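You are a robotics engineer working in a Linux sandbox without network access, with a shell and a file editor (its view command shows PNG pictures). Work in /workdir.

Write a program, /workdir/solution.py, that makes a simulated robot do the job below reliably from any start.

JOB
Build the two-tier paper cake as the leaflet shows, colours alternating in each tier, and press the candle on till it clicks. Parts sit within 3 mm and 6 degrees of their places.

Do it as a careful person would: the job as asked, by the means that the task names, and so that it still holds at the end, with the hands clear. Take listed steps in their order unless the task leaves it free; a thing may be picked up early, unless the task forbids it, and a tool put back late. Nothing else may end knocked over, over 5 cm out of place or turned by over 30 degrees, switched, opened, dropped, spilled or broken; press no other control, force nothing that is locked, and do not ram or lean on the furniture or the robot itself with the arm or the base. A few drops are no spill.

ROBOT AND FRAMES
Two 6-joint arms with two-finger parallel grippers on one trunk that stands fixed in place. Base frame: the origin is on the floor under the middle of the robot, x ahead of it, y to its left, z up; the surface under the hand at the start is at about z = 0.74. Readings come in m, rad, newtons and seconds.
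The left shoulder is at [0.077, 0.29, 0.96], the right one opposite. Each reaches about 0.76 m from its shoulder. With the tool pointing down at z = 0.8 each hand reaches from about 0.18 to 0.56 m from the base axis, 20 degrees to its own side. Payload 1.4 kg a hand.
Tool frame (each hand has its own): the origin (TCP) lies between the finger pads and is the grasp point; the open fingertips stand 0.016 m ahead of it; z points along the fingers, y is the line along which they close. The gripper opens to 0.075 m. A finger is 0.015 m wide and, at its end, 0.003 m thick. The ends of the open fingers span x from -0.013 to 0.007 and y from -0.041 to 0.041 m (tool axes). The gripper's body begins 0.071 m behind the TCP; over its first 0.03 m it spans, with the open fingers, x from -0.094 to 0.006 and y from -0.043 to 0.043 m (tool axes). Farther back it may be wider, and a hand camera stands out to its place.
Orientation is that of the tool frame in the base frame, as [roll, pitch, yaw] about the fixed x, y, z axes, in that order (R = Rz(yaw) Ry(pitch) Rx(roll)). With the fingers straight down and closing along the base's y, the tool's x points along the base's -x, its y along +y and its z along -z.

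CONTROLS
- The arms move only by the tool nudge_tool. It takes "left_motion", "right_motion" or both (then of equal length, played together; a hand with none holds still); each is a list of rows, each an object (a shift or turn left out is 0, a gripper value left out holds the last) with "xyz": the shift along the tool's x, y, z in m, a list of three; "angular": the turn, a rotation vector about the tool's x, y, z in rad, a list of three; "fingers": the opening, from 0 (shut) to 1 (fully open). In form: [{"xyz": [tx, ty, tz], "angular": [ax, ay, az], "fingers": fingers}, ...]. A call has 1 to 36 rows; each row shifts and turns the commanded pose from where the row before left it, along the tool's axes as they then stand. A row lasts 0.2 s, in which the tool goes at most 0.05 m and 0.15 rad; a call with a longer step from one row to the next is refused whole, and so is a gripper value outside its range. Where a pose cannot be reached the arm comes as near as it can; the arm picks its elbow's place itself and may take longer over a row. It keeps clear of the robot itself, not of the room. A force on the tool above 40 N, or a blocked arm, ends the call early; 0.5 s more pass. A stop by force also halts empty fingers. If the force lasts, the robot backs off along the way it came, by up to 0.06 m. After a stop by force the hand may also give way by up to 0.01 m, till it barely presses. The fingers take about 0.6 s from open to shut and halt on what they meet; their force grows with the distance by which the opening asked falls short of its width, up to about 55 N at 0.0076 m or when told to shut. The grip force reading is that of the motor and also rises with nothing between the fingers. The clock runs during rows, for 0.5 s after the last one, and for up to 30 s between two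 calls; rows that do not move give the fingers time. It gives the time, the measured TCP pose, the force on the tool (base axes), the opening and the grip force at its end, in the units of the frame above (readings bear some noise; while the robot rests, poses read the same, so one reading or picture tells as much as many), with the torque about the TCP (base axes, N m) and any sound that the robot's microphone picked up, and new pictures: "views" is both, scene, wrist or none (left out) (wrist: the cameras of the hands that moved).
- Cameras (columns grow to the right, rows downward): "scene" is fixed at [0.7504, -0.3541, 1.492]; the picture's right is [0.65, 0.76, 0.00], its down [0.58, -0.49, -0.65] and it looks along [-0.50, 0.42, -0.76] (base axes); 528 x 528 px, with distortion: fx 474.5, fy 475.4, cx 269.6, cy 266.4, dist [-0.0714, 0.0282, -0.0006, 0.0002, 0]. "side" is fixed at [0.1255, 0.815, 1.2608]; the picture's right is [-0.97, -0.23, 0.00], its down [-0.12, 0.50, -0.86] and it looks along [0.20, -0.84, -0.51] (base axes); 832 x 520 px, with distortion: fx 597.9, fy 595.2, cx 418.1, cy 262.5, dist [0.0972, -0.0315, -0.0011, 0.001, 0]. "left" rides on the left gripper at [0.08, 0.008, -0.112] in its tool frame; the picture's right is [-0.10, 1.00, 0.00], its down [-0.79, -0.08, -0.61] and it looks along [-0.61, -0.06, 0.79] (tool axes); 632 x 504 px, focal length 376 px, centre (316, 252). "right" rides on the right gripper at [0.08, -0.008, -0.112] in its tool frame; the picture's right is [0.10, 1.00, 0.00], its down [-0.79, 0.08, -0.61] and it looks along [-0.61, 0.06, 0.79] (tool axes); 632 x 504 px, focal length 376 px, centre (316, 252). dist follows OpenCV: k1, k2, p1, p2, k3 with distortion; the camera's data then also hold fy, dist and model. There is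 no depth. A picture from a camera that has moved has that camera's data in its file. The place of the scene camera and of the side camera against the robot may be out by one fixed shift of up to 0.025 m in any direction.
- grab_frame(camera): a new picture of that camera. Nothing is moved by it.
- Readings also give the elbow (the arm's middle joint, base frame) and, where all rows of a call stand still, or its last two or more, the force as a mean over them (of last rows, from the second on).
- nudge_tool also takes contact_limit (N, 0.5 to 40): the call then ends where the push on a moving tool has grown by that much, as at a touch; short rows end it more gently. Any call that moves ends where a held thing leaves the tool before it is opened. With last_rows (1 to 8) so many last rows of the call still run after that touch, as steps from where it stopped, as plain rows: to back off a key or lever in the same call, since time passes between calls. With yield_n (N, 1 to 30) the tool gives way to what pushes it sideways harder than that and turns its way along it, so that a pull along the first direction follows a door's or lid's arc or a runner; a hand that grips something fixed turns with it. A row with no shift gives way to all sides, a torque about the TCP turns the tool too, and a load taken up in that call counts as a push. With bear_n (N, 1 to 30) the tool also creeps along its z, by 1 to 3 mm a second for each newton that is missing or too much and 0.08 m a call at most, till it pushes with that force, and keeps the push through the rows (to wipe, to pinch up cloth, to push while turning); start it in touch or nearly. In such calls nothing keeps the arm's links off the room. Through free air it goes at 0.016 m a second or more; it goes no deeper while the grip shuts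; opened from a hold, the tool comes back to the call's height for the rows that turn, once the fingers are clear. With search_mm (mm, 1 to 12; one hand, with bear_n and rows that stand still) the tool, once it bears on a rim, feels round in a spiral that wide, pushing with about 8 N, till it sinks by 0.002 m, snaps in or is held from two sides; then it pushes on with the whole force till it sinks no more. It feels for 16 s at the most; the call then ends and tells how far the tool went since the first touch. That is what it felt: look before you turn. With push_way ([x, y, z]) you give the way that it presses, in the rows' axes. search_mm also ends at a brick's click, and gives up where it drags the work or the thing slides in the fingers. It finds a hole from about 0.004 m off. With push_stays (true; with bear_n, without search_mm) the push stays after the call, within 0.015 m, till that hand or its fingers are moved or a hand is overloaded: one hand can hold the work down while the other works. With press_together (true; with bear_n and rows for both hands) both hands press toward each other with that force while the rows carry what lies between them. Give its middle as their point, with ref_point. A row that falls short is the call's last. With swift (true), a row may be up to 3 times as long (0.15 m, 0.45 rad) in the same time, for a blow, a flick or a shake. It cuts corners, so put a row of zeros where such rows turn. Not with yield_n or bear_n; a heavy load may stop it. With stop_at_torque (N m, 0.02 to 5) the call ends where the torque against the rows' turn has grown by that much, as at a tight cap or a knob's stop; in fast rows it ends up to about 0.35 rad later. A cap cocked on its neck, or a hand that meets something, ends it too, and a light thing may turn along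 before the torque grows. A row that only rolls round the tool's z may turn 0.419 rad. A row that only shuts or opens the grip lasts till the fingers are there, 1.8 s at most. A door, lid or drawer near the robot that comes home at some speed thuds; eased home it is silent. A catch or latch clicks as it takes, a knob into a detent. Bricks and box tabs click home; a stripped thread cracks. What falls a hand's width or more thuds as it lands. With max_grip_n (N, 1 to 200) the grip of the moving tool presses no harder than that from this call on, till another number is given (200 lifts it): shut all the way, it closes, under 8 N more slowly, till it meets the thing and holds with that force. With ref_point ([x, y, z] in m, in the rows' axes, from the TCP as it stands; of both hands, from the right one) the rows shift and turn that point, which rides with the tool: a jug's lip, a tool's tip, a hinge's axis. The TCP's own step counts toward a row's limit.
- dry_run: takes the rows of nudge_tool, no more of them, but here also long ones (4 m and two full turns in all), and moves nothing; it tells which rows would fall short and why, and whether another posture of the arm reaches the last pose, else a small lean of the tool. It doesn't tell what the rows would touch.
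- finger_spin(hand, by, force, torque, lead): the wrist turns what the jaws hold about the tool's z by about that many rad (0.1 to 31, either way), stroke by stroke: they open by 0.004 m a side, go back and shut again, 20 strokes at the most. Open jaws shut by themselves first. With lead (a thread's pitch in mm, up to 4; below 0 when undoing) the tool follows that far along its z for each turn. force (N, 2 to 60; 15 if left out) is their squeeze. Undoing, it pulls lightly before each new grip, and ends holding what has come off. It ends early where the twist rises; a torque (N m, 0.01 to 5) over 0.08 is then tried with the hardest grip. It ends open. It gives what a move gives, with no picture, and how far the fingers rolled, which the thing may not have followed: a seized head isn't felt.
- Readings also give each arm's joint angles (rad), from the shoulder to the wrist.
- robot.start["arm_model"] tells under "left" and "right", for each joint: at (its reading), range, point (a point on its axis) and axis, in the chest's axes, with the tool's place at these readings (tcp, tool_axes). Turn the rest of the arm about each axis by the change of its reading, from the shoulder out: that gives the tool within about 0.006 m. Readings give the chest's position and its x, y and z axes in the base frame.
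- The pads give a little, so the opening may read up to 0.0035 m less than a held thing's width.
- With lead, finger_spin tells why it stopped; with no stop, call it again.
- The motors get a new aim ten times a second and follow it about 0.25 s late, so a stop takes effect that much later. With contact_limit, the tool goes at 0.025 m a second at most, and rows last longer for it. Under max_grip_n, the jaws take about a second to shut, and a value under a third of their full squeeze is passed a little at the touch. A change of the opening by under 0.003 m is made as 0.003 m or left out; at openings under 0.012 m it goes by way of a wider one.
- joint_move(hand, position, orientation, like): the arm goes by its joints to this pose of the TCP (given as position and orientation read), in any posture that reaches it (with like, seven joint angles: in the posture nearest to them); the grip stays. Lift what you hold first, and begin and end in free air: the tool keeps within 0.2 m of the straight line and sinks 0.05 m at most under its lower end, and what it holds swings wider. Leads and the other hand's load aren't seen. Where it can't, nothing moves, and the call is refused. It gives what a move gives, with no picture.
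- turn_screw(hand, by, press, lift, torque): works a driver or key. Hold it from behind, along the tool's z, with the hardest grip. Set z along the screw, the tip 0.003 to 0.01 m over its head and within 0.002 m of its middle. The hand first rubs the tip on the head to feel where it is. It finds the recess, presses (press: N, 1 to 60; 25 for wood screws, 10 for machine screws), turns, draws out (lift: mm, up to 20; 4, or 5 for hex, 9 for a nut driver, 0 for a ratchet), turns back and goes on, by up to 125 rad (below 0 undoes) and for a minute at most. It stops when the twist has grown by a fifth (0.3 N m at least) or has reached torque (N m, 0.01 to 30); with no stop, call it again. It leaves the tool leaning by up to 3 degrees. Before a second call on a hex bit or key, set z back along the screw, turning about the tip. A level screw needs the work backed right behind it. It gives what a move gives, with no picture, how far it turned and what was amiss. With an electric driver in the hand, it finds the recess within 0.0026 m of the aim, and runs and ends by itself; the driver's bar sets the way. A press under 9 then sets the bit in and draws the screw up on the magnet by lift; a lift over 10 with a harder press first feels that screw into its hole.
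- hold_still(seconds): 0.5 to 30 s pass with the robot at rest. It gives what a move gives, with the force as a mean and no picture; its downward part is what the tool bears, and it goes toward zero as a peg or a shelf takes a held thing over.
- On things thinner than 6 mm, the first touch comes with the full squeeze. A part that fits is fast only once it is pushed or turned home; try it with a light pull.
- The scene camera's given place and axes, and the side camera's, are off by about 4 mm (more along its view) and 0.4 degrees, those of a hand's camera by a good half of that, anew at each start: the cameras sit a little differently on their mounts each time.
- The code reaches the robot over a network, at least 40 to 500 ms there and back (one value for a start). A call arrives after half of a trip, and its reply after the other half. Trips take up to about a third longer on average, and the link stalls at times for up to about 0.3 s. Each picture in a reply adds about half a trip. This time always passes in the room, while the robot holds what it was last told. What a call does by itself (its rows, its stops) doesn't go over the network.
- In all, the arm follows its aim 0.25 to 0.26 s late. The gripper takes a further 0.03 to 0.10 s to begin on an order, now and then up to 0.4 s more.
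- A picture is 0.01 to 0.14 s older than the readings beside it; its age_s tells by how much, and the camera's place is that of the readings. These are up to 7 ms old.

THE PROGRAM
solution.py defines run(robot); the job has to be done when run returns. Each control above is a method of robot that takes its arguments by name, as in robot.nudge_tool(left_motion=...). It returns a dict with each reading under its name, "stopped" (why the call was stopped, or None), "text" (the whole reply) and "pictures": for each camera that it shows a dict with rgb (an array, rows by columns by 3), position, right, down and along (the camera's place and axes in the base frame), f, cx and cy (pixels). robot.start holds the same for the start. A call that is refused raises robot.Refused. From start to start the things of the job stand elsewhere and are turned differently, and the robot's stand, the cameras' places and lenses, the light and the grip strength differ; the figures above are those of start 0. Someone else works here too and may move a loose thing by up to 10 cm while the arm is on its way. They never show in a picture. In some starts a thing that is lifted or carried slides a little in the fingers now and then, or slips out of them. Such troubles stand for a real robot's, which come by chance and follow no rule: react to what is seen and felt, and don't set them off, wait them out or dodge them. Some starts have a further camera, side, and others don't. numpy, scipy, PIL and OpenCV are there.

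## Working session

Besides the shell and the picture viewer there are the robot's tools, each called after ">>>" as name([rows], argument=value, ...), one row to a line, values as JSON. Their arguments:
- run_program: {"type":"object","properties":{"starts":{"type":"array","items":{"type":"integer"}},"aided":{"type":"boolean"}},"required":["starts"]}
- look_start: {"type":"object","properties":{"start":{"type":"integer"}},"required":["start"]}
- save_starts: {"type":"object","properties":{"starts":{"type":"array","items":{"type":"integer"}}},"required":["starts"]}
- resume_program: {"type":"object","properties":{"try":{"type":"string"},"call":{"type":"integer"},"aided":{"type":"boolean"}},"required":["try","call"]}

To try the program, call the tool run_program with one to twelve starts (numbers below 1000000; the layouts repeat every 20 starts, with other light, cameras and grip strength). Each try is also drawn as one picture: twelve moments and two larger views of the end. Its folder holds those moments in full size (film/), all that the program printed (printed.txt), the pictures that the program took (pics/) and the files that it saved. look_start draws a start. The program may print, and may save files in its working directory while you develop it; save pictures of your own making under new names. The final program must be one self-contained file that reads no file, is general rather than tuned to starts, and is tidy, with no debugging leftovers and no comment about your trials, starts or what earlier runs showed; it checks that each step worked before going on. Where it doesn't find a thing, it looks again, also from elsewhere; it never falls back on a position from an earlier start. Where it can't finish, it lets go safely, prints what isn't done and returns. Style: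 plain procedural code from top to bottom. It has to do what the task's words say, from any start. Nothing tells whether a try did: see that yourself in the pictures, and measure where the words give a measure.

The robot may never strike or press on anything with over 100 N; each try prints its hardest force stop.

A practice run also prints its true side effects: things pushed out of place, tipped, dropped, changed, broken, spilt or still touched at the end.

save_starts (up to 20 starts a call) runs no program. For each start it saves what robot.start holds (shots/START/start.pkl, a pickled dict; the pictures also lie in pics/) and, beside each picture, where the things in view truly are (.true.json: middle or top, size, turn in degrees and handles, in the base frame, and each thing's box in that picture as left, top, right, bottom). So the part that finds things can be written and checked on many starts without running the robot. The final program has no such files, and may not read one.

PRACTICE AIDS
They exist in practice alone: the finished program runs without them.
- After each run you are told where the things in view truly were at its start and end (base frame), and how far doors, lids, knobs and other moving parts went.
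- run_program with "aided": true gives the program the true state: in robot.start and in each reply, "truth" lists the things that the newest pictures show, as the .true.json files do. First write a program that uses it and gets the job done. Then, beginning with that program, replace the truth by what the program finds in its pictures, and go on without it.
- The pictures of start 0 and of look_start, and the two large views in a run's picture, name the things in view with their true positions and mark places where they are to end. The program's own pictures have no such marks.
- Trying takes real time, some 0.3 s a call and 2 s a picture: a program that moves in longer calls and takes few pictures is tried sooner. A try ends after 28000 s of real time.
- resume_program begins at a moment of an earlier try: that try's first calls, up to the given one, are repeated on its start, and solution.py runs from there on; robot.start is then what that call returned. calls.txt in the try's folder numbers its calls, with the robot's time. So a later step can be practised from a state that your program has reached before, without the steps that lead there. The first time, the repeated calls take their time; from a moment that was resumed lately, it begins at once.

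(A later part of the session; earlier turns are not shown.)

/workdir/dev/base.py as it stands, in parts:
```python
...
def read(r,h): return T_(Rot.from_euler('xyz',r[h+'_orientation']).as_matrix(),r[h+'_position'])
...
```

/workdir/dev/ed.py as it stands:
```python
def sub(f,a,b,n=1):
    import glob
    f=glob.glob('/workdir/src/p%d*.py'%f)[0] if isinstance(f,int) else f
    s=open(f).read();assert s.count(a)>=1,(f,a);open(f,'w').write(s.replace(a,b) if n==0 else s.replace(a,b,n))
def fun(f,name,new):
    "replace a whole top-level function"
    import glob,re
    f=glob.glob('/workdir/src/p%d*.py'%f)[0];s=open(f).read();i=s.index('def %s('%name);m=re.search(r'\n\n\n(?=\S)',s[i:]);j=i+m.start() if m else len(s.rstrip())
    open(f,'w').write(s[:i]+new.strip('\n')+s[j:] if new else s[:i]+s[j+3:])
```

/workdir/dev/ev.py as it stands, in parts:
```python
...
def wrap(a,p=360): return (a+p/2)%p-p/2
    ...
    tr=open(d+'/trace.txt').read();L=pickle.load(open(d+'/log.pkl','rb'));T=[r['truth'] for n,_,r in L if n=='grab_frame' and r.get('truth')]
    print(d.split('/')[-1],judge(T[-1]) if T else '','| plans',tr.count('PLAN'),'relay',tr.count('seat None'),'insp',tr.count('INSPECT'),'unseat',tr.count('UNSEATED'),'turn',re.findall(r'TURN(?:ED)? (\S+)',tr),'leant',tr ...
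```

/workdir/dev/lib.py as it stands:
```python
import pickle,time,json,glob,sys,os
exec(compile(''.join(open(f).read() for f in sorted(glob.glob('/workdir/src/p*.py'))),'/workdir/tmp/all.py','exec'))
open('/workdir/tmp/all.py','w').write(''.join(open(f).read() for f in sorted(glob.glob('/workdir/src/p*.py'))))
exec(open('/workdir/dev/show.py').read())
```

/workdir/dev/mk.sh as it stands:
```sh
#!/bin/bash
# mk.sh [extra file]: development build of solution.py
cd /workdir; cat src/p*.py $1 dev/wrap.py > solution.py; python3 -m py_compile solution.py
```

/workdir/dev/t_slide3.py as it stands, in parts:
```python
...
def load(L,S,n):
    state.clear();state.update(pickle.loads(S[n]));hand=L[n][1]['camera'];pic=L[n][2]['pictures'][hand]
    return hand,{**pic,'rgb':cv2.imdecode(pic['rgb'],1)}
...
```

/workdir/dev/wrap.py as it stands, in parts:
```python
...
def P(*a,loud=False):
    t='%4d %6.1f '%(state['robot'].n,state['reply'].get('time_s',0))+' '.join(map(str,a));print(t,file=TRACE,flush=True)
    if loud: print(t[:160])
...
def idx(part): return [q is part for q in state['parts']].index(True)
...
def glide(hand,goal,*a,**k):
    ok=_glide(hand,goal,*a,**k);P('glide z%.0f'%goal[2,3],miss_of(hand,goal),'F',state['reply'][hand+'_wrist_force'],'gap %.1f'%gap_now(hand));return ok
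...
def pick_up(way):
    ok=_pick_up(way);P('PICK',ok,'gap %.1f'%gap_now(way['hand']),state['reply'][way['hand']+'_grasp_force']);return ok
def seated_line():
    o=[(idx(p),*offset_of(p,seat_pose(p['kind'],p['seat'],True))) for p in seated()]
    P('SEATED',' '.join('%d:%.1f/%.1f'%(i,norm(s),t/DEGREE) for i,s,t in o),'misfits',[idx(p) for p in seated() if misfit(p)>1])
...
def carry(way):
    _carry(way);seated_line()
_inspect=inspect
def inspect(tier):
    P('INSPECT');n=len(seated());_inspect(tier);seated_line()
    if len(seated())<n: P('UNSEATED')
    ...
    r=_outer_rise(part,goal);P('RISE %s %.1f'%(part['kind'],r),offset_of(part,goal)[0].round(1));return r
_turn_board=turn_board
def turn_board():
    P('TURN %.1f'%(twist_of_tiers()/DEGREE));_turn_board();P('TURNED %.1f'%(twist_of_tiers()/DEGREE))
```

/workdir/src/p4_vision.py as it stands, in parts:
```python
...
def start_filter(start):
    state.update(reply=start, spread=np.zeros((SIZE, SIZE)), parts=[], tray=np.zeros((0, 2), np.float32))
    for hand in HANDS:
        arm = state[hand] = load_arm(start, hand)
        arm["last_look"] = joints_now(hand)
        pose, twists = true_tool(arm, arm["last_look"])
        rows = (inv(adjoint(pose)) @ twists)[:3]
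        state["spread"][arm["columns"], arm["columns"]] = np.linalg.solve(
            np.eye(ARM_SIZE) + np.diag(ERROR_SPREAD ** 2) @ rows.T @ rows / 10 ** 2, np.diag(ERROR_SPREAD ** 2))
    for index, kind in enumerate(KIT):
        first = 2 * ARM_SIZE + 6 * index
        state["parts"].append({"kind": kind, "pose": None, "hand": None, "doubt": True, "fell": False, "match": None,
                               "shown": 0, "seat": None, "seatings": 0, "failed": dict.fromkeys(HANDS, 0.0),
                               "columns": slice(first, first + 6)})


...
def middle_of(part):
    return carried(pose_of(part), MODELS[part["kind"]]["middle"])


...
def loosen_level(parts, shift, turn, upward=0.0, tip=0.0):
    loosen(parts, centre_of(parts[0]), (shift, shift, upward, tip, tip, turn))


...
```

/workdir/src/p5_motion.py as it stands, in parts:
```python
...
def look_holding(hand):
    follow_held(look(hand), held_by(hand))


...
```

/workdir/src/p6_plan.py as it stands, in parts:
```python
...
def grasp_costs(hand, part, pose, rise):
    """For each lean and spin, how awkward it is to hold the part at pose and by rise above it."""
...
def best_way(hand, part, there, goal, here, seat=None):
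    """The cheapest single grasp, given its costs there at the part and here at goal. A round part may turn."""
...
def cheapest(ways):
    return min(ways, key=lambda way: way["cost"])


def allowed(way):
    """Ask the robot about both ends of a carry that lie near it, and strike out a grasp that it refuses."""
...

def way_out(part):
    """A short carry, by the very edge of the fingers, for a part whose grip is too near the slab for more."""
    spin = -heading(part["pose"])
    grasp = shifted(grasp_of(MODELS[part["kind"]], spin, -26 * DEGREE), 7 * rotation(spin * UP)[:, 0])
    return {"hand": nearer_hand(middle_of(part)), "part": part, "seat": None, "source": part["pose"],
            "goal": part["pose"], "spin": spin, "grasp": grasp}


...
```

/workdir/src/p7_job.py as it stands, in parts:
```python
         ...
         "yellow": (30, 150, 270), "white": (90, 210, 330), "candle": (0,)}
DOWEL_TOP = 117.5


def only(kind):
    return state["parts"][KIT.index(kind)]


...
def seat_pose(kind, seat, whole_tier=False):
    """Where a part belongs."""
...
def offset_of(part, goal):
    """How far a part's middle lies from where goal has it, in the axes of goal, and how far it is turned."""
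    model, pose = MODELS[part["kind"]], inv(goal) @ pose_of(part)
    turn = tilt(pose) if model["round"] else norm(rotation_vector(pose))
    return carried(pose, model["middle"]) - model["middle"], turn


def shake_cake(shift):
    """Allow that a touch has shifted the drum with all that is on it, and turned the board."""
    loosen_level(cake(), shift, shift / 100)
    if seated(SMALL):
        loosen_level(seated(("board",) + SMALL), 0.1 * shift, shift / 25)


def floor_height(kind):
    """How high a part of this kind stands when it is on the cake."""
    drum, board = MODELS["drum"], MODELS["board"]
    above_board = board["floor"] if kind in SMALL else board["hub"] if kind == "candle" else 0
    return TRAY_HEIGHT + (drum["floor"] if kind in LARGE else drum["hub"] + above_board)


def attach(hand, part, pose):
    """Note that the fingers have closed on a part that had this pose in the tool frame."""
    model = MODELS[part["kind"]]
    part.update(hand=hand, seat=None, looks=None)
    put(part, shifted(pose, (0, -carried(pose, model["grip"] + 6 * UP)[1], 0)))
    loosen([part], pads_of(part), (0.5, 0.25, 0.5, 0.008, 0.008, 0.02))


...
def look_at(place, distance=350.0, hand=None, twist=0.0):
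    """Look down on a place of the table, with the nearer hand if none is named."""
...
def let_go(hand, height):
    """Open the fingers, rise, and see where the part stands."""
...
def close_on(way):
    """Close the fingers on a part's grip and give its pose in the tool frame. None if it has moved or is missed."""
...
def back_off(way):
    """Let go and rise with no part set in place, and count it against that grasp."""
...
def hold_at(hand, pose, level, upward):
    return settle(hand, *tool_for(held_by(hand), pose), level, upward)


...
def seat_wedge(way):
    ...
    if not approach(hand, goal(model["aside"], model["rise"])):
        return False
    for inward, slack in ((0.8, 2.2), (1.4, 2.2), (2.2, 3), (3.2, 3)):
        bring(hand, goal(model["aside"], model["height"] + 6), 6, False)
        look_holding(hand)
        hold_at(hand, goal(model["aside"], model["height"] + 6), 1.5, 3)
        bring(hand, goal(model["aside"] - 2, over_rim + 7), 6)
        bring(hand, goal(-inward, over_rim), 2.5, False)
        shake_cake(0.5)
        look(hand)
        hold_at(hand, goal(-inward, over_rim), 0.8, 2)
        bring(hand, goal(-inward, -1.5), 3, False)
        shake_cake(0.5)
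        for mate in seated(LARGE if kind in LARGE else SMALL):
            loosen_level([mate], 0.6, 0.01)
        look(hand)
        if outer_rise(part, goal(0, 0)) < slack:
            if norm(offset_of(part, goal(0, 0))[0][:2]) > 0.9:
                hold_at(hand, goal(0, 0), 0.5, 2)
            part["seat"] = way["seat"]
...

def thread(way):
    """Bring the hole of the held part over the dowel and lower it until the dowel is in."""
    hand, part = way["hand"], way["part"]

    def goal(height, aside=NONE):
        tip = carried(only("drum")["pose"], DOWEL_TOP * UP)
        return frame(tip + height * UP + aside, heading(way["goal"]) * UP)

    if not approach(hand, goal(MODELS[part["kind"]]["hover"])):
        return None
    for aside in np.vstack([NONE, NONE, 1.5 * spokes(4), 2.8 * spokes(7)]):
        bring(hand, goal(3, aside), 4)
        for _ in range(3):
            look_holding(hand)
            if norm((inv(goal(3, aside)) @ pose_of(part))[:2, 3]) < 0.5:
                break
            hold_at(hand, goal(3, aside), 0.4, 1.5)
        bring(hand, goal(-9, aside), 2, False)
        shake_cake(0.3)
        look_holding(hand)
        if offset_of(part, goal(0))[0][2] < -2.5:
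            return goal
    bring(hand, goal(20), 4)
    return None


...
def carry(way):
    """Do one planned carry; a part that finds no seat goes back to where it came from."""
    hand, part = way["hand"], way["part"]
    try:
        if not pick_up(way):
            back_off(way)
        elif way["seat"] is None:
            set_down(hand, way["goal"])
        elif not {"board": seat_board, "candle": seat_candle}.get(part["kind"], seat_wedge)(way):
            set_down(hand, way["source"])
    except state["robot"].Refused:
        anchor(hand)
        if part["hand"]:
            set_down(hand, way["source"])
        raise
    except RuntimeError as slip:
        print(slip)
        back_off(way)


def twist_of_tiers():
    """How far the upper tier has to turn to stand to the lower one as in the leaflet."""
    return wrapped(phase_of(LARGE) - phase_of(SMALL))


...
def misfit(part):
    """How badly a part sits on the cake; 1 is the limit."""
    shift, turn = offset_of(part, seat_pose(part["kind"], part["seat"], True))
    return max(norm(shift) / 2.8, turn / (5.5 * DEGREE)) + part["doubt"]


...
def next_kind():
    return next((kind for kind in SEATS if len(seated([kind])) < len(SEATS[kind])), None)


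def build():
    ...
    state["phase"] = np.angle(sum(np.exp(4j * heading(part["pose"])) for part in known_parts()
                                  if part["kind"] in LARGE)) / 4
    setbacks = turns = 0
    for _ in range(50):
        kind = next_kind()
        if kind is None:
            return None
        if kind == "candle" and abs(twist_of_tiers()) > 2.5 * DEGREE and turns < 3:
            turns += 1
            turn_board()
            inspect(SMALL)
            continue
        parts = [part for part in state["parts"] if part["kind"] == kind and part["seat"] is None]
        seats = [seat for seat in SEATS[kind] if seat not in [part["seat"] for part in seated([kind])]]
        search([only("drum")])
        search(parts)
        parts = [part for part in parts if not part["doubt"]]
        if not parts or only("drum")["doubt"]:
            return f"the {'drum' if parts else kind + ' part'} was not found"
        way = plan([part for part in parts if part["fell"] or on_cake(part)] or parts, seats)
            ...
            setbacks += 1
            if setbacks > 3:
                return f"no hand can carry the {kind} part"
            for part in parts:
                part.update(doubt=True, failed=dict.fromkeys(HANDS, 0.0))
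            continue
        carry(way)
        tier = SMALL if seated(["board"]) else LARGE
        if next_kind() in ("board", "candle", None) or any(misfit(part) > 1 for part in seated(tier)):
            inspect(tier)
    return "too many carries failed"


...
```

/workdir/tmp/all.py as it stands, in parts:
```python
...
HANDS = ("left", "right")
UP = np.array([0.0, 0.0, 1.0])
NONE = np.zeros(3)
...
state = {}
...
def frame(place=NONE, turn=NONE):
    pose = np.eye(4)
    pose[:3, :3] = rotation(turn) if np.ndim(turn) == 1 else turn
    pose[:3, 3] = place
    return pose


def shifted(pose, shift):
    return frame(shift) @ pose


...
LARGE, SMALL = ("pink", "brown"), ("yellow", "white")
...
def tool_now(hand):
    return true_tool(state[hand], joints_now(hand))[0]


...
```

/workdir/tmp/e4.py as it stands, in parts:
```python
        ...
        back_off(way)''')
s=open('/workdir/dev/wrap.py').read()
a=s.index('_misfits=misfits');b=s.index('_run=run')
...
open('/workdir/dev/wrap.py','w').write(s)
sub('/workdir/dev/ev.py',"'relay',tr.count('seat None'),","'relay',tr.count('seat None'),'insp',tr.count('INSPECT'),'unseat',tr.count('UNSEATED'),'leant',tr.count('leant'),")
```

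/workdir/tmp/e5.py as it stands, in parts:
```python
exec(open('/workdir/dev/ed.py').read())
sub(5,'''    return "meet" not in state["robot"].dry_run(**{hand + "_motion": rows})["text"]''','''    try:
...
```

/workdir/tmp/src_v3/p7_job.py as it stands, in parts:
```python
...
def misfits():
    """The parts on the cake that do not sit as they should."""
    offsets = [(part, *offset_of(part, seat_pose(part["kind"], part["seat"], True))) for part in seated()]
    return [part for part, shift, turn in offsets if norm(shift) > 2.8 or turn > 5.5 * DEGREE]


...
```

```bash
cd /workdir && export OMP_NUM_THREADS=1; for d in runs/027* runs/026*; do echo -n "$(basename $d) "; grep SEATED $d/trace.txt | tail -1 | cut -c19-200; done; cat > tmp/g.py <<'E'
exec(open('/workdir/dev/lib.py').read())
for r in ('027_start153','027_start159','026_start133','023_start122','023_start139'):
  S=pickle.load(open('runs/%s/states.pkl'%r,'rb'));state.update(pickle.loads(S[[k for k in S if isinstance(k,str) and k!='end'][-1]]))
  b=only('board')
  for OPEN_BY in (16,10):
    print(r,OPEN_BY,[[round(grasp_costs(h,b,shifted(b['pose'],u*UP),50).min(),1) for h in HANDS] for u in (6,9,12)])
E
python3 tmp/g.py | sed 's/np.float64//g'
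```

```text
027_start140  1:1.2/1.3 2:0.7/0.2 3:1.2/0.5 4:0.3/0.9 5:1.1/1.1 6:1.1/0.3 7:0.5/0.4 8:0.6/3.2 9:0.3/0.1 10:1.0/0.9 11:0.9/1.5 12:0.4/0.6 13:0.6/0.2 14:0.4/0.2 15:0.8/1.2 16:0.3/0.0 misfits []
027_start142  1:0.5/0.3 2:1.4/0.9 3:1.2/0.2 4:0.7/0.6 5:0.4/0.7 6:1.0/0.2 7:1.3/0.7 8:1.3/1.3 9:0.6/0.1 10:0.7/1.7 11:0.7/0.8 12:1.4/0.5 13:0.7/0.1 14:1.6/0.7 15:1.1/1.4 16:0.4/0.0 misfits []
027_start145  1:0.7/0.4 2:0.1/0.2 3:0.2/0.2 4:0.9/0.2 5:1.0/0.3 6:0.8/0.7 7:0.5/0.2 8:0.9/0.3 9:0.2/0.0 10:0.5/1.3 11:0.6/1.2 12:0.3/0.8 13:1.5/1.1 14:0.2/1.2 15:1.4/0.4 16:0.3/0.0 misfits []
027_start153  1:1.4/0.3 2:0.5/0.7 3:0.6/0.6 4:2.1/0.5 5:1.2/0.3 6:1.2/0.3 7:1.6/1.7 8:2.0/0.8 9:0.7/0.0 10:0.5/0.5 11:0.6/0.5 12:0.5/1.6 13:1.1/1.8 14:0.6/1.7 15:1.8/0.5 16:0.3/0.0 misfits []
027_start154  1:1.2/0.6 2:1.0/0.3 3:2.2/0.3 4:1.2/0.2 5:1.1/0.7 6:0.5/0.4 7:1.0/0.3 8:1.4/0.9 9:0.7/0.1 10:2.2/1.5 11:0.9/1.3 12:2.0/0.9 13:1.1/1.9 14:1.2/0.4 15:0.6/4.5 16:0.6/0.0 misfits []
027_start159  1:1.0/0.2 2:0.9/0.3 3:1.0/0.4 4:0.6/0.1 5:1.1/0.4 6:1.1/0.2 7:1.3/0.2 8:0.9/0.5 9:0.6/0.1 10:0.3/3.2 11:0.5/2.2 12:0.5/0.5 13:0.5/1.3 14:1.8/3.2 15:1.1/2.7 16:0.4/0.0 misfits []
026_start111  1:0.9/0.2 2:0.5/0.4 3:0.7/0.4 4:0.6/0.3 5:0.6/0.4 6:0.4/0.1 7:0.9/0.2 8:1.4/0.2 9:0.5/0.1 10:0.7/0.4 11:0.8/0.4 12:0.8/0.3 13:0.8/0.2 14:1.5/0.9 15:0.7/0.3 16:0.3/0.0 misfits []
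026_start133  1:0.5/0.6 2:1.8/0.3 3:0.9/0.7 4:1.5/0.9 5:1.0/0.6 6:0.9/0.5 7:2.0/0.4 8:1.1/0.9 9:0.5/0.1 10:0.1/1.1 11:0.4/0.2 12:0.4/1.4 13:0.8/1.2 14:1.2/1.1 15:0.6/0.6 16:0.3/0.0 misfits []
026_start31  1:0.4/0.3 2:0.6/0.3 3:0.6/0.2 4:0.7/0.3 5:0.7/0.3 6:0.5/0.2 7:0.6/0.3 8:0.5/0.2 9:0.6/0.1 10:0.2/0.4 11:0.4/0.4 12:0.4/0.3 13:1.5/0.2 14:0.3/0.4 15:0.9/1.0 16:0.2/0.0 misfits []
026_start51  1:0.5/0.3 2:1.0/0.3 3:0.3/0.3 4:0.9/0.5 5:1.3/0.3 6:0.6/0.1 7:0.5/0.6 8:1.0/0.4 9:0.3/0.1 10:1.0/0.2 11:0.2/0.8 12:0.9/0.8 13:1.4/1.1 14:0.5/0.6 15:0.2/1.1 16:0.4/0.0 misfits []
027_start153 16 [[(inf), (inf)], [(inf), (inf)], [(2.7), (3.1)]]
027_start153 10 [[(1.4), (3.1)], [(1.2), (3.4)], [(1.0), (3.0)]]
027_start159 16 [[(1.7), (2.8)], [(1.6), (2.2)], [(1.2), (2.3)]]
027_start159 10 [[(0.8), (1.8)], [(0.7), (1.8)], [(0.7), (1.6)]]
026_start133 16 [[(1.8), (inf)], [(1.8), (4.1)], [(1.8), (3.4)]]
026_start133 10 [[(1.0), (3.2)], [(0.9), (3.3)], [(0.8), (2.9)]]
023_start122 16 [[(inf), (2.3)], [(2.0), (2.3)], [(1.7), (2.3)]]
023_start122 10 [[(1.0), (1.3)], [(0.7), (1.3)], [(0.7), (1.3)]]
023_start139 16 [[(2.7), (2.6)], [(1.6), (2.2)], [(1.4), (2.3)]]
023_start139 10 [[(0.9), (1.5)], [(0.9), (1.5)], [(0.7), (1.3)]]
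```

```bash
cd /workdir && cat > tmp/e.py <<'E'
exec(open('/workdir/dev/ed.py').read())
sub(6,'''def way_out(part):''','''def way_in_place(part, higher=0.0):
    """A grasp, if there is one, on a part that is only to be slid or turned where it stands."""
    pose = part["pose"]
    costs = {hand: grasp_costs(hand, part, shifted(pose, higher * UP), 50) + part["failed"][hand] for hand in HANDS}
    for _ in range(30):
        way = cheapest(best_way(hand, part, costs[hand], pose, costs[hand], part["seat"]) for hand in HANDS)
        way["grasp"] = shifted(way["grasp"], higher * UP)
        if way["cost"] < np.inf and allowed(way):
            return way
    return None


def way_out(part):''')
fun(7,'turn_board','''
def turn_board(higher):
    """Take the board by the top of its tube, above the wedges, and turn the upper tier right."""
    board = only("board")
    way = way_in_place(board, higher)
    if way is None:
        return
    if close_on(way) is not None:
        turn = board["pose"] @ frame(NONE, twist_of_tiers() * UP) @ inv(board["pose"])
        glide(way["hand"], turn @ tool_now(way["hand"]), free=False)
        for part in seated(SMALL):
            part["pose"] = turn @ part["pose"]
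    shake_cake(1.5)
    back_off(way)
''')
sub(7,'''            turns += 1
            turn_board()
            inspect(SMALL)
''','''            turn_board(7 + 3 * turns)
            inspect(SMALL, NEAT)
            turns += 1
''')
sub(7,'''def thread(way):''','''def trim(way):
    """Take a seated wedge by its rose and slide it to its place."""
    hand, part, pose = way["hand"], way["part"], close_on(way)
    if pose is None:
        back_off(way)
        return
    attach(hand, part, pose)
    look_holding(hand)
    hold_at(hand, seat_pose(part["kind"], way["seat"], True), 0.4, 2)
    shake_tier(part["kind"])
    part["seat"] = way["seat"]
    let_go(hand, floor_height(part["kind"]))


def thread(way):''')
sub(7,'''        shake_cake(0.5)
        for mate in seated(LARGE if kind in LARGE else SMALL):
            loosen_level([mate], 0.6, 0.01)
''','''        shake_tier(kind)
''')
sub(7,'''def floor_height(kind):''','''def shake_tier(kind):
    """Allow that a wedge of this kind has pushed the others of its tier."""
    shake_cake(0.5)
    for mate in seated(LARGE if kind in LARGE else SMALL):
        loosen_level([mate], 0.6, 0.01)


def floor_height(kind):''')
sub(7,'''        if not pick_up(way):
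            back_off(way)''','''        if part["seat"] is not None:
            trim(way)
        elif not pick_up(way):
            back_off(way)''')
fun(7,'inspect','''
def worst_of(tier, limit):
    """Look over a tier, from two sides if need be. Give the wedge that sits worst, if that is beyond limit."""
    for twist in (0.4, -0.4):
        for part in seated(tier):
            loosen_level([part], 0.7, 0.015)
        look_at(middle_of(only("drum")), 290, twist=twist)
        worst = max(seated(tier), key=misfit)
        if misfit(worst) < limit:
            return None
    return worst


def inspect(tier, limit):
    """Slide the wedges of a tier right. One that stays amiss gives up its seat, to be set anew."""
    for _ in range(5):
        part = worst_of(tier, limit)
        if part is None or part["fixes"] >= (4 if misfit(part) > 1 else 2):
            return
        part["fixes"] += 1
        way = None if part["doubt"] or part["fixes"] > 2 else way_in_place(part)
        if way:
            carry(way)
        elif misfit(part) > 1:
            part.update(seat=None, fell=part["doubt"])
        if part["seat"] is None:
            return
''')
sub(4,'"seatings": 0','"fixes": 0')
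sub(7,'''        if next_kind() in ("board", "candle", None) or any(misfit(part) > 1 for part in seated(tier)):
            inspect(tier)
''','''        if next_kind() in ("board", "candle", None):
            inspect(tier, NEAT)
        elif any(misfit(part) > 1 for part in seated(tier)):
            inspect(tier, 1)
''')
sub(7,'''DOWEL_TOP = 117.5
''','''DOWEL_TOP = 117.5
NEAT = 0.6
''')
sub(7,'''how badly''','''how badly''') if 0 else None
sub(7,'''"""How badly a part sits on the cake; 1 is the limit."""''','''"""How badly a part sits on the cake: 1 is the limit, and under NEAT it is left alone."""''')
W='/workdir/dev/wrap.py'
sub(W,'''def inspect(tier):
    P('INSPECT');n=len(seated());_inspect(tier)''','''def inspect(tier,limit):
    P('INSPECT');n=len(seated());_inspect(tier,limit)''')
sub(W,"def turn_board():","def turn_board(h):")
sub(W,"_turn_board();","_turn_board(h);")
open(W,'a').write('''_trim=trim
def trim(way):
    seated_line();P('TRIM',idx(way['part']),way['hand'],*[np.round(v,2) for v in offset_of(way['part'],seat_pose(way['part']['kind'],way['seat'],True))]);_trim(way)
''')
sub('/workdir/dev/ev.py',"'unseat',","'trim',tr.count('TRIM'),'unseat',")
sub('/workdir/dev/ev.py',"""re.findall(r'misfits.*',tr)[-1:],open(d+'/printed.txt').read().split('\\n')[-3:-1])""","""'est %.1f/%.1f'%tuple(np.array(re.findall(r':([\\d.]+)/([\\d.]+)',re.findall(r'SEATED.*',tr)[-1]),float).max(0)),re.findall(r'misfits(.*)',tr)[-1],open(d+'/printed.txt').read().split('\\n')[-3].replace('The cake is built and the candle is on.','OK'))""")
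E
python3 tmp/e.py; bash dev/mk.sh; python3 dev/ev.py 027_start154
```

```text
027_start154  large 8/8 max 1.6mm 0.6deg tilt 0 small 6/6 max 3.0mm 4.2deg tilt 0 phase 0.5 | plans 20 relay 2 insp 6 trim 0 unseat 0 turn ['-11.6', '-0.5'] leant 0 nopick ['440', '456'] slip [] stop [] reach [] heard [('680', 'snap')] est 2.2/4.5  [] OK
```

>>> run_program(starts=[153,154,142,141,143,146,147,148,149,150], aided=true)

```text
start 153: the program ran to its end; ended at 1547 s after 747 calls; force stops 0; side effects: none; picture: runs/028_start153/film.png
truly, at the start (base frame, m): gold cake drum middle [0.55, 0.11, 0.804], turned -90.0 degrees; large pink cake wedge middle [0.43, 0.278, 0.772], turned 0.0 degrees; large brown cake wedge middle [0.433, 0.358, 0.772], turned -180.0 degrees; large pink cake wedge middle [0.528, 0.358, 0.772], turned 0.0 degrees; large brown cake wedge middle [0.43, 0.438, 0.772], turned 0.0 degrees; large pink cake wedge middle [0.531, 0.438, 0.772], turned -180.0 degrees; large brown cake wedge middle [0.532, 0.278, 0.772], turned -180.0 degrees; large pink cake wedge middle [0.626, 0.278, 0.772], turned 0.0 degrees; large brown cake wedge middle [0.629, 0.358, 0.772], turned -180.0 degrees; small tier board middle [0.622, -0.193, 0.778], turned 171.0 degrees; small yellow cake wedge middle [0.427, -0.062, 0.768], turned 9.0 degrees; small white cake wedge middle [0.427, -0.141, 0.768], turned -7.0 degrees; small yellow cake wedge middle [0.497, -0.061, 0.768], turned -11.0 degrees; small white cake wedge middle [0.427, -0.222, 0.768], turned 6.0 degrees; small yellow cake wedge middle [0.496, -0.178, 0.768], turned -148.0 degrees; small white cake wedge middle [0.657, -0.073, 0.768], turned 1.0 degrees
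truly, at the end (base frame, m): gold cake drum middle [0.55, 0.111, 0.804], turned -90.0 degrees; large pink cake wedge middle [0.55, 0.16, 0.784], turned 90.0 degrees; large brown cake wedge middle [0.585, 0.146, 0.784], turned 45.0 degrees; large pink cake wedge middle [0.501, 0.11, 0.784], turned -179.0 degrees; large brown cake wedge middle [0.587, 0.077, 0.784], turned -45.0 degrees; large pink cake wedge middle [0.551, 0.06, 0.784], turned -90.0 degrees; large brown cake wedge middle [0.515, 0.147, 0.784], turned 135.0 degrees; large pink cake wedge middle [0.6, 0.111, 0.784], turned 0.0 degrees; large brown cake wedge middle [0.515, 0.075, 0.784], turned -135.0 degrees; small tier board middle [0.55, 0.111, 0.823], turned -162.0 degrees; small yellow cake wedge middle [0.522, 0.126, 0.824], turned 149.0 degrees; small white cake wedge middle [0.576, 0.096, 0.824], turned -30.0 degrees; small yellow cake wedge middle [0.576, 0.126, 0.824], turned 31.0 degrees; small white cake wedge middle [0.523, 0.096, 0.824], turned -149.0 degrees; small yellow cake wedge middle [0.55, 0.079, 0.824], turned -90.0 degrees; small white cake wedge middle [0.549, 0.143, 0.824], turned 90.0 degrees
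The cake is built and the candle is on.
calls 747 cpu 141

start 154: the program ran to its end; ended at 1352 s after 678 calls; force stops 0; side effects: none; picture: runs/028_start154/film.png
truly, at the start (base frame, m): gold cake drum middle [0.505, 0.076, 0.804], turned -90.0 degrees; large pink cake wedge middle [0.386, 0.245, 0.772], turned 0.0 degrees; large brown cake wedge middle [0.39, 0.325, 0.772], turned 180.0 degrees; large pink cake wedge middle [0.485, 0.324, 0.772], turned 0.0 degrees; large brown cake wedge middle [0.387, 0.405, 0.772], turned 0.0 degrees; large pink cake wedge middle [0.488, 0.404, 0.772], turned 180.0 degrees; large brown cake wedge middle [0.488, 0.244, 0.772], turned 180.0 degrees; large pink cake wedge middle [0.582, 0.244, 0.772], turned 0.0 degrees; large brown cake wedge middle [0.586, 0.324, 0.772], turned 180.0 degrees; small tier board middle [0.552, -0.224, 0.778], turned -90.0 degrees; small yellow cake wedge middle [0.381, -0.096, 0.768], turned 9.0 degrees; small white cake wedge middle [0.381, -0.175, 0.768], turned -7.0 degrees; small yellow cake wedge middle [0.451, -0.095, 0.768], turned -11.0 degrees; small white cake wedge middle [0.381, -0.255, 0.768], turned 6.0 degrees; small yellow cake wedge middle [0.451, -0.256, 0.768], turned 12.0 degrees; small white cake wedge middle [0.451, -0.175, 0.768], turned -4.0 degrees
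truly, at the end (base frame, m): gold cake drum middle [0.506, 0.076, 0.804], turned -90.0 degrees; large pink cake wedge middle [0.504, 0.027, 0.784], turned -92.0 degrees; large brown cake wedge middle [0.541, 0.11, 0.784], turned 44.0 degrees; large pink cake wedge middle [0.506, 0.126, 0.784], turned 89.0 degrees; large brown cake wedge middle [0.539, 0.041, 0.784], turned -47.0 degrees; large pink cake wedge middle [0.456, 0.078, 0.784], turned 180.0 degrees; large brown cake wedge middle [0.468, 0.042, 0.784], turned -137.0 degrees; large pink cake wedge middle [0.555, 0.075, 0.784], turned -2.0 degrees; large brown cake wedge middle [0.471, 0.112, 0.784], turned 134.0 degrees; small tier board middle [0.506, 0.076, 0.823], turned -61.0 degrees; small yellow cake wedge middle [0.534, 0.093, 0.824], turned 28.0 degrees; small white cake wedge middle [0.507, 0.107, 0.824], turned 88.0 degrees; small yellow cake wedge middle [0.504, 0.045, 0.824], turned -92.0 degrees; small white cake wedge middle [0.479, 0.062, 0.824], turned -152.0 degrees; small yellow cake wedge middle [0.479, 0.093, 0.824], turned 147.0 degrees; small white cake wedge middle [0.533, 0.06, 0.824], turned -32.0 degrees
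The cake is built and the candle is on.
calls 678 cpu 87

start 142: the program ran to its end; ended at 1135 s after 543 calls; force stops 0; side effects: none; picture: runs/028_start142/film.png
truly, at the start (base frame, m): gold cake drum middle [0.493, 0.075, 0.804], turned -92.0 degrees; large pink cake wedge middle [0.379, 0.247, 0.772], turned -2.0 degrees; large brown cake wedge middle [0.385, 0.327, 0.772], turned 178.0 degrees; large pink cake wedge middle [0.479, 0.323, 0.772], turned -2.0 degrees; large brown cake wedge middle [0.384, 0.407, 0.772], turned -2.0 degrees; large pink cake wedge middle [0.485, 0.403, 0.772], turned 178.0 degrees; large brown cake wedge middle [0.48, 0.243, 0.772], turned 178.0 degrees; large pink cake wedge middle [0.575, 0.24, 0.772], turned -2.0 degrees; large brown cake wedge middle [0.581, 0.32, 0.772], turned 178.0 degrees; small tier board middle [0.557, -0.248, 0.778], turned -78.0 degrees; small yellow cake wedge middle [0.364, -0.093, 0.768], turned 7.0 degrees; small white cake wedge middle [0.362, -0.173, 0.768], turned -9.0 degrees; small yellow cake wedge middle [0.434, -0.095, 0.768], turned -13.0 degrees; small white cake wedge middle [0.359, -0.253, 0.768], turned 4.0 degrees; small yellow cake wedge middle [0.429, -0.256, 0.768], turned 10.0 degrees; small white cake wedge middle [0.432, -0.175, 0.768], turned -6.0 degrees
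truly, at the end (base frame, m): gold cake drum middle [0.493, 0.075, 0.804], turned -92.0 degrees; large pink cake wedge middle [0.494, 0.125, 0.784], turned 89.0 degrees; large brown cake wedge middle [0.458, 0.112, 0.784], turned 134.0 degrees; large pink cake wedge middle [0.443, 0.077, 0.784], turned 178.0 degrees; large brown cake wedge middle [0.526, 0.039, 0.784], turned -47.0 degrees; large pink cake wedge middle [0.49, 0.026, 0.784], turned -92.0 degrees; large brown cake wedge middle [0.456, 0.04, 0.784], turned -137.0 degrees; large pink cake wedge middle [0.542, 0.073, 0.784], turned -2.0 degrees; large brown cake wedge middle [0.528, 0.109, 0.784], turned 44.0 degrees; small tier board middle [0.493, 0.076, 0.823], turned -34.0 degrees; small yellow cake wedge middle [0.466, 0.094, 0.824], turned 148.0 degrees; small white cake wedge middle [0.493, 0.107, 0.824], turned 88.0 degrees; small yellow cake wedge middle [0.52, 0.091, 0.824], turned 29.0 degrees; small white cake wedge middle [0.465, 0.061, 0.824], turned -153.0 degrees; small yellow cake wedge middle [0.49, 0.044, 0.824], turned -92.0 degrees; small white cake wedge middle [0.518, 0.059, 0.824], turned -31.0 degrees
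The cake is built and the candle is on.
calls 543 cpu 76

start 141: the program ran to its end; ended at 1101 s after 583 calls; force stops 0; side effects: none; picture: runs/028_start141/film.png
truly, at the start (base frame, m): gold cake drum middle [0.437, 0.167, 0.804], turned -114.0 degrees; large pink cake wedge middle [0.33, 0.342, 0.772], turned -2.0 degrees; large brown cake wedge middle [0.335, 0.422, 0.772], turned 178.0 degrees; large pink cake wedge middle [0.43, 0.419, 0.772], turned -2.0 degrees; large brown cake wedge middle [0.335, 0.502, 0.772], turned -2.0 degrees; large pink cake wedge middle [0.436, 0.499, 0.772], turned 178.0 degrees; large brown cake wedge middle [0.431, 0.339, 0.772], turned 178.0 degrees; large pink cake wedge middle [0.526, 0.336, 0.772], turned -2.0 degrees; large brown cake wedge middle [0.531, 0.416, 0.772], turned 178.0 degrees; small tier board middle [0.502, -0.157, 0.778], turned -49.0 degrees; small yellow cake wedge middle [0.317, 0.002, 0.768], turned 7.0 degrees; small white cake wedge middle [0.314, -0.078, 0.768], turned -9.0 degrees; small yellow cake wedge middle [0.387, 0.0, 0.768], turned -13.0 degrees; small white cake wedge middle [0.312, -0.158, 0.768], turned 4.0 degrees; small yellow cake wedge middle [0.382, -0.161, 0.768], turned 10.0 degrees; small white cake wedge middle [0.37, -0.308, 0.763], turned 79.0 degrees
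truly, at the end (base frame, m): gold cake drum middle [0.437, 0.168, 0.804], turned -114.0 degrees; large pink cake wedge middle [0.435, 0.117, 0.784], turned -92.0 degrees; large brown cake wedge middle [0.403, 0.203, 0.784], turned 134.0 degrees; large pink cake wedge middle [0.487, 0.166, 0.784], turned -1.0 degrees; large brown cake wedge middle [0.473, 0.201, 0.784], turned 44.0 degrees; large pink cake wedge middle [0.387, 0.169, 0.784], turned 179.0 degrees; large brown cake wedge middle [0.471, 0.132, 0.784], turned -47.0 degrees; large pink cake wedge middle [0.438, 0.217, 0.784], turned 89.0 degrees; large brown cake wedge middle [0.4, 0.133, 0.784], turned -137.0 degrees; small tier board middle [0.437, 0.167, 0.823], turned -24.0 degrees; small yellow cake wedge middle [0.409, 0.184, 0.824], turned 148.0 degrees; small white cake wedge middle [0.437, 0.199, 0.824], turned 90.0 degrees; small yellow cake wedge middle [0.435, 0.136, 0.824], turned -92.0 degrees; small white cake wedge middle [0.464, 0.151, 0.824], turned -32.0 degrees; small yellow cake wedge middle [0.463, 0.182, 0.824], turned 29.0 degrees; small white cake wedge middle [0.409, 0.154, 0.824], turned -152.0 degrees
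The cake is built and the candle is on.
calls 583 cpu 96

start 143: the program ran to its end; ended at 1001 s after 584 calls; force stops 0; side effects: none; picture: runs/028_start143/film.png
truly, at the start (base frame, m): gold cake drum middle [0.384, 0.112, 0.804], turned -88.0 degrees; large pink cake wedge middle [0.258, 0.276, 0.772], turned 2.0 degrees; large brown cake wedge middle [0.258, 0.356, 0.772], turned -178.0 degrees; large pink cake wedge middle [0.353, 0.359, 0.772], turned 2.0 degrees; large brown cake wedge middle [0.252, 0.436, 0.772], turned 2.0 degrees; large pink cake wedge middle [0.353, 0.439, 0.772], turned -178.0 degrees; large brown cake wedge middle [0.359, 0.28, 0.772], turned -178.0 degrees; large pink cake wedge middle [0.454, 0.283, 0.772], turned 2.0 degrees; large brown cake wedge middle [0.454, 0.363, 0.772], turned -178.0 degrees; small tier board middle [0.443, -0.186, 0.778], turned -88.0 degrees; small yellow cake wedge middle [0.268, -0.065, 0.768], turned 11.0 degrees; small white cake wedge middle [0.27, -0.144, 0.768], turned -5.0 degrees; small yellow cake wedge middle [0.337, -0.061, 0.768], turned -9.0 degrees; small white cake wedge middle [0.274, -0.224, 0.768], turned 8.0 degrees; small yellow cake wedge middle [0.344, -0.222, 0.768], turned 14.0 degrees; small white cake wedge middle [0.34, -0.141, 0.768], turned -2.0 degrees
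truly, at the end (base frame, m): gold cake drum middle [0.384, 0.113, 0.804], turned -88.0 degrees; large pink cake wedge middle [0.381, 0.163, 0.784], turned 93.0 degrees; large brown cake wedge middle [0.347, 0.146, 0.784], turned 137.0 degrees; large pink cake wedge middle [0.433, 0.114, 0.784], turned 3.0 degrees; large brown cake wedge middle [0.417, 0.149, 0.784], turned 48.0 degrees; large pink cake wedge middle [0.334, 0.111, 0.784], turned -178.0 degrees; large brown cake wedge middle [0.419, 0.078, 0.784], turned -43.0 degrees; large pink cake wedge middle [0.384, 0.063, 0.784], turned -88.0 degrees; large brown cake wedge middle [0.348, 0.077, 0.784], turned -133.0 degrees; small tier board middle [0.384, 0.113, 0.823], turned -44.0 degrees; small yellow cake wedge middle [0.355, 0.129, 0.824], turned 152.0 degrees; small white cake wedge middle [0.411, 0.099, 0.824], turned -28.0 degrees; small yellow cake wedge middle [0.41, 0.13, 0.824], turned 32.0 degrees; small white cake wedge middle [0.358, 0.096, 0.824], turned -148.0 degrees; small yellow cake wedge middle [0.385, 0.081, 0.824], turned -89.0 degrees; small white cake wedge middle [0.383, 0.144, 0.824], turned 92.0 degrees
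The cake is built and the candle is on.
calls 584 cpu 86

start 146: the program ran to its end; ended at 1039 s after 594 calls; force stops 0; side effects: none; picture: runs/028_start146/film.png
truly, at the start (base frame, m): gold cake drum middle [0.441, 0.109, 0.804], turned -107.0 degrees; large pink cake wedge middle [0.373, 0.281, 0.772], turned -1.0 degrees; large brown cake wedge middle [0.377, 0.361, 0.772], turned 179.0 degrees; large pink cake wedge middle [0.472, 0.36, 0.772], turned -1.0 degrees; large brown cake wedge middle [0.375, 0.441, 0.772], turned -1.0 degrees; large pink cake wedge middle [0.476, 0.44, 0.772], turned 179.0 degrees; large brown cake wedge middle [0.475, 0.28, 0.772], turned 179.0 degrees; large pink cake wedge middle [0.569, 0.279, 0.772], turned -1.0 degrees; large brown cake wedge middle [0.573, 0.359, 0.772], turned 179.0 degrees; small tier board middle [0.536, -0.188, 0.778], turned -91.0 degrees; small yellow cake wedge middle [0.367, -0.059, 0.768], turned 8.0 degrees; small white cake wedge middle [0.366, -0.138, 0.768], turned -8.0 degrees; small yellow cake wedge middle [0.437, -0.059, 0.768], turned -12.0 degrees; small white cake wedge middle [0.365, -0.219, 0.768], turned 5.0 degrees; small yellow cake wedge middle [0.435, -0.254, 0.768], turned -80.0 degrees; small white cake wedge middle [0.436, -0.139, 0.768], turned -5.0 degrees
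truly, at the end (base frame, m): gold cake drum middle [0.441, 0.109, 0.804], turned -107.0 degrees; large pink cake wedge middle [0.441, 0.059, 0.784], turned -90.0 degrees; large brown cake wedge middle [0.477, 0.075, 0.784], turned -45.0 degrees; large pink cake wedge middle [0.491, 0.109, 0.784], turned 0.0 degrees; large brown cake wedge middle [0.476, 0.143, 0.784], turned 45.0 degrees; large pink cake wedge middle [0.44, 0.158, 0.784], turned 89.0 degrees; large brown cake wedge middle [0.406, 0.145, 0.784], turned 134.0 degrees; large pink cake wedge middle [0.392, 0.11, 0.784], turned 179.0 degrees; large brown cake wedge middle [0.405, 0.074, 0.784], turned -136.0 degrees; small tier board middle [0.442, 0.109, 0.823], turned -64.0 degrees; small yellow cake wedge middle [0.415, 0.127, 0.824], turned 151.0 degrees; small white cake wedge middle [0.468, 0.094, 0.824], turned -30.0 degrees; small yellow cake wedge middle [0.469, 0.125, 0.824], turned 31.0 degrees; small white cake wedge middle [0.414, 0.094, 0.824], turned -151.0 degrees; small yellow cake wedge middle [0.442, 0.079, 0.824], turned -92.0 degrees; small white cake wedge middle [0.442, 0.141, 0.824], turned 91.0 degrees
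The cake is built and the candle is on.
calls 594 cpu 80

start 147: the program ran to its end; ended at 1036 s after 555 calls; force stops 0; side effects: none; picture: runs/028_start147/film.png
truly, at the start (base frame, m): gold cake drum middle [0.44, 0.098, 0.804], turned 179.0 degrees; large pink cake wedge middle [0.323, 0.292, 0.772], turned 0.0 degrees; large brown cake wedge middle [0.327, 0.372, 0.772], turned 180.0 degrees; large pink cake wedge middle [0.421, 0.371, 0.772], turned 0.0 degrees; large brown cake wedge middle [0.324, 0.452, 0.772], turned 0.0 degrees; large pink cake wedge middle [0.425, 0.451, 0.772], turned 180.0 degrees; large brown cake wedge middle [0.424, 0.291, 0.772], turned 180.0 degrees; large pink cake wedge middle [0.519, 0.291, 0.772], turned 0.0 degrees; large brown cake wedge middle [0.522, 0.371, 0.772], turned 180.0 degrees; small tier board middle [0.487, -0.177, 0.778], turned -90.0 degrees; small yellow cake wedge middle [0.317, -0.048, 0.768], turned 9.0 degrees; small white cake wedge middle [0.317, -0.128, 0.768], turned -7.0 degrees; small yellow cake wedge middle [0.387, -0.048, 0.768], turned -11.0 degrees; small white cake wedge middle [0.316, -0.208, 0.768], turned 6.0 degrees; small yellow cake wedge middle [0.386, -0.209, 0.768], turned 12.0 degrees; small white cake wedge middle [0.387, -0.128, 0.768], turned -4.0 degrees
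truly, at the end (base frame, m): gold cake drum middle [0.44, 0.098, 0.804], turned 179.0 degrees; large pink cake wedge middle [0.439, 0.048, 0.784], turned -91.0 degrees; large brown cake wedge middle [0.474, 0.063, 0.784], turned -46.0 degrees; large pink cake wedge middle [0.489, 0.097, 0.784], turned 0.0 degrees; large brown cake wedge middle [0.474, 0.133, 0.784], turned 45.0 degrees; large pink cake wedge middle [0.39, 0.098, 0.784], turned 180.0 degrees; large brown cake wedge middle [0.405, 0.063, 0.784], turned -136.0 degrees; large pink cake wedge middle [0.44, 0.147, 0.784], turned 90.0 degrees; large brown cake wedge middle [0.405, 0.133, 0.784], turned 135.0 degrees; small tier board middle [0.44, 0.098, 0.823], turned -64.0 degrees; small yellow cake wedge middle [0.44, 0.067, 0.824], turned -89.0 degrees; small white cake wedge middle [0.467, 0.083, 0.824], turned -31.0 degrees; small yellow cake wedge middle [0.467, 0.114, 0.824], turned 29.0 degrees; small white cake wedge middle [0.412, 0.082, 0.824], turned -148.0 degrees; small yellow cake wedge middle [0.413, 0.114, 0.824], turned 150.0 degrees; small white cake wedge middle [0.44, 0.129, 0.824], turned 89.0 degrees
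The cake is built and the candle is on.
calls 555 cpu 75

start 148: the program ran to its end; ended at 840 s after 408 calls; force stops 0; side effects: cake up0 is still touched; picture: runs/028_start148/film.png
truly, at the start (base frame, m): gold cake drum middle [0.31, 0.136, 0.804], turned -173.0 degrees; large pink cake wedge middle [0.226, 0.301, 0.772], turned -1.0 degrees; large brown cake wedge middle [0.231, 0.381, 0.772], turned 179.0 degrees; large pink cake wedge middle [0.326, 0.379, 0.772], turned -1.0 degrees; large brown cake wedge middle [0.23, 0.461, 0.772], turned -1.0 degrees; large pink cake wedge middle [0.331, 0.459, 0.772], turned 179.0 degrees; large brown cake wedge middle [0.327, 0.299, 0.772], turned 179.0 degrees; large pink cake wedge middle [0.422, 0.297, 0.772], turned -1.0 degrees; large brown cake wedge middle [0.427, 0.377, 0.772], turned 179.0 degrees; small tier board middle [0.408, -0.174, 0.778], turned -85.0 degrees; small yellow cake wedge middle [0.215, -0.039, 0.768], turned 8.0 degrees; small white cake wedge middle [0.214, -0.118, 0.768], turned -8.0 degrees; small yellow cake wedge middle [0.286, -0.04, 0.768], turned -12.0 degrees; small white cake wedge middle [0.212, -0.199, 0.768], turned 5.0 degrees; small yellow cake wedge middle [0.295, -0.222, 0.768], turned 47.0 degrees; small white cake wedge middle [0.284, -0.12, 0.768], turned -5.0 degrees
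truly, at the end (base frame, m): gold cake drum middle [0.31, 0.136, 0.804], turned -173.0 degrees; large pink cake wedge middle [0.311, 0.185, 0.784], turned 89.0 degrees; large brown cake wedge middle [0.275, 0.172, 0.784], turned 134.0 degrees; large pink cake wedge middle [0.31, 0.087, 0.784], turned -91.0 degrees; large brown cake wedge middle [0.346, 0.17, 0.784], turned 44.0 degrees; large pink cake wedge middle [0.26, 0.136, 0.784], turned 179.0 degrees; large brown cake wedge middle [0.275, 0.102, 0.784], turned -136.0 degrees; large pink cake wedge middle [0.36, 0.136, 0.784], turned -1.0 degrees; large brown cake wedge middle [0.345, 0.101, 0.784], turned -46.0 degrees; small tier board middle [0.311, 0.137, 0.823], turned -40.0 degrees; small yellow cake wedge middle [0.215, -0.04, 0.768], turned 8.0 degrees; small white cake wedge middle [0.214, -0.118, 0.768], turned -8.0 degrees; small yellow cake wedge middle [0.31, 0.105, 0.824], turned -91.0 degrees; small white cake wedge middle [0.212, -0.199, 0.768], turned 5.0 degrees; small yellow cake wedge middle [0.284, 0.152, 0.824], turned 150.0 degrees; small white cake wedge middle [0.284, -0.12, 0.768], turned -5.0 degrees
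.remap(half, pixels, None, cv2.INTER_LINEAR) for half in np.dsplit(view["slopes"], 2)])
                      ~~~~~~~~~^^^^^^^^^^^^^^^^^^^^^^^^^^^^^^^^^^^^^^
cv2.error: OpenCV(4.12.0) /io/opencv/modules/imgproc/src/imgwarp.cpp:1703: error: (-215:Assertion failed) !_map1.empty() in function 'remap'


calls 408 cpu 72

start 149: the program ran to its end; ended at 1207 s after 650 calls; force stops 0; side effects: none; picture: runs/028_start149/film.png
truly, at the start (base frame, m): gold cake drum middle [0.438, -0.029, 0.804], turned -88.0 degrees; large pink cake wedge middle [0.313, 0.135, 0.772], turned 2.0 degrees; large brown cake wedge middle [0.314, 0.215, 0.772], turned -178.0 degrees; large pink cake wedge middle [0.408, 0.218, 0.772], turned 2.0 degrees; large brown cake wedge middle [0.308, 0.295, 0.772], turned 2.0 degrees; large pink cake wedge middle [0.409, 0.298, 0.772], turned -178.0 degrees; large brown cake wedge middle [0.414, 0.138, 0.772], turned -178.0 degrees; large pink cake wedge middle [0.509, 0.142, 0.772], turned 2.0 degrees; large brown cake wedge middle [0.51, 0.222, 0.772], turned -178.0 degrees; small tier board middle [0.496, -0.327, 0.778], turned -88.0 degrees; small yellow cake wedge middle [0.321, -0.205, 0.768], turned 11.0 degrees; small white cake wedge middle [0.324, -0.285, 0.768], turned -5.0 degrees; small yellow cake wedge middle [0.391, -0.202, 0.768], turned -9.0 degrees; small white cake wedge middle [0.327, -0.365, 0.768], turned 8.0 degrees; small yellow cake wedge middle [0.397, -0.363, 0.768], turned 14.0 degrees; small white cake wedge middle [0.394, -0.282, 0.768], turned -2.0 degrees
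truly, at the end (base frame, m): gold cake drum middle [0.438, -0.029, 0.804], turned -88.0 degrees; large pink cake wedge middle [0.439, -0.079, 0.784], turned -90.0 degrees; large brown cake wedge middle [0.401, 0.005, 0.784], turned 136.0 degrees; large pink cake wedge middle [0.437, 0.02, 0.784], turned 91.0 degrees; large brown cake wedge middle [0.474, -0.065, 0.784], turned -45.0 degrees; large pink cake wedge middle [0.388, -0.029, 0.784], turned -180.0 degrees; large brown cake wedge middle [0.403, -0.063, 0.784], turned -135.0 degrees; large pink cake wedge middle [0.488, -0.029, 0.784], turned 0.0 degrees; large brown cake wedge middle [0.473, 0.006, 0.784], turned 45.0 degrees; small tier board middle [0.438, -0.029, 0.823], turned 126.0 degrees; small yellow cake wedge middle [0.409, -0.015, 0.824], turned 150.0 degrees; small white cake wedge middle [0.41, -0.045, 0.824], turned -150.0 degrees; small yellow cake wedge middle [0.436, -0.061, 0.824], turned -90.0 degrees; small white cake wedge middle [0.464, -0.045, 0.824], turned -31.0 degrees; small yellow cake wedge middle [0.464, -0.014, 0.824], turned 29.0 degrees; small white cake wedge middle [0.438, 0.003, 0.824], turned 91.0 degrees
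The cake is built and the candle is on.
calls 650 cpu 103

start 150: the program ran to its end; ended at 1077 s after 536 calls; force stops 0; side effects: none; picture: runs/028_start150/film.png
truly, at the start (base frame, m): gold cake drum middle [0.385, 0.097, 0.804], turned -90.0 degrees; large pink cake wedge middle [0.266, 0.265, 0.772], turned 0.0 degrees; large brown cake wedge middle [0.269, 0.345, 0.772], turned 180.0 degrees; large pink cake wedge middle [0.364, 0.345, 0.772], turned 0.0 degrees; large brown cake wedge middle [0.266, 0.425, 0.772], turned 0.0 degrees; large pink cake wedge middle [0.367, 0.425, 0.772], turned 180.0 degrees; large brown cake wedge middle [0.367, 0.265, 0.772], turned 180.0 degrees; large pink cake wedge middle [0.462, 0.264, 0.772], turned 0.0 degrees; large brown cake wedge middle [0.465, 0.344, 0.772], turned 180.0 degrees; small tier board middle [0.431, -0.204, 0.778], turned -90.0 degrees; small yellow cake wedge middle [0.261, -0.075, 0.768], turned 9.0 degrees; small white cake wedge middle [0.261, -0.155, 0.768], turned -7.0 degrees; small yellow cake wedge middle [0.331, -0.075, 0.768], turned -11.0 degrees; small white cake wedge middle [0.26, -0.235, 0.768], turned 6.0 degrees; small yellow cake wedge middle [0.331, -0.236, 0.768], turned 12.0 degrees; small white cake wedge middle [0.331, -0.155, 0.768], turned -4.0 degrees
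truly, at the end (base frame, m): gold cake drum middle [0.385, 0.097, 0.804], turned -90.0 degrees; large pink cake wedge middle [0.384, 0.048, 0.784], turned -90.0 degrees; large brown cake wedge middle [0.349, 0.133, 0.784], turned 135.0 degrees; large pink cake wedge middle [0.384, 0.146, 0.784], turned 90.0 degrees; large brown cake wedge middle [0.419, 0.132, 0.784], turned 46.0 degrees; large pink cake wedge middle [0.335, 0.096, 0.784], turned -180.0 degrees; large brown cake wedge middle [0.419, 0.061, 0.784], turned -45.0 degrees; large pink cake wedge middle [0.435, 0.096, 0.784], turned 0.0 degrees; large brown cake wedge middle [0.349, 0.061, 0.784], turned -135.0 degrees; small tier board middle [0.384, 0.096, 0.823], turned 120.0 degrees; small yellow cake wedge middle [0.356, 0.111, 0.824], turned 151.0 degrees; small white cake wedge middle [0.411, 0.081, 0.824], turned -29.0 degrees; small yellow cake wedge middle [0.411, 0.112, 0.824], turned 30.0 degrees; small white cake wedge middle [0.358, 0.081, 0.824], turned -149.0 degrees; small yellow cake wedge middle [0.385, 0.065, 0.824], turned -89.0 degrees; small white cake wedge middle [0.383, 0.127, 0.824], turned 90.0 degrees
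The cake is built and the candle is on.
calls 536 cpu 82
```

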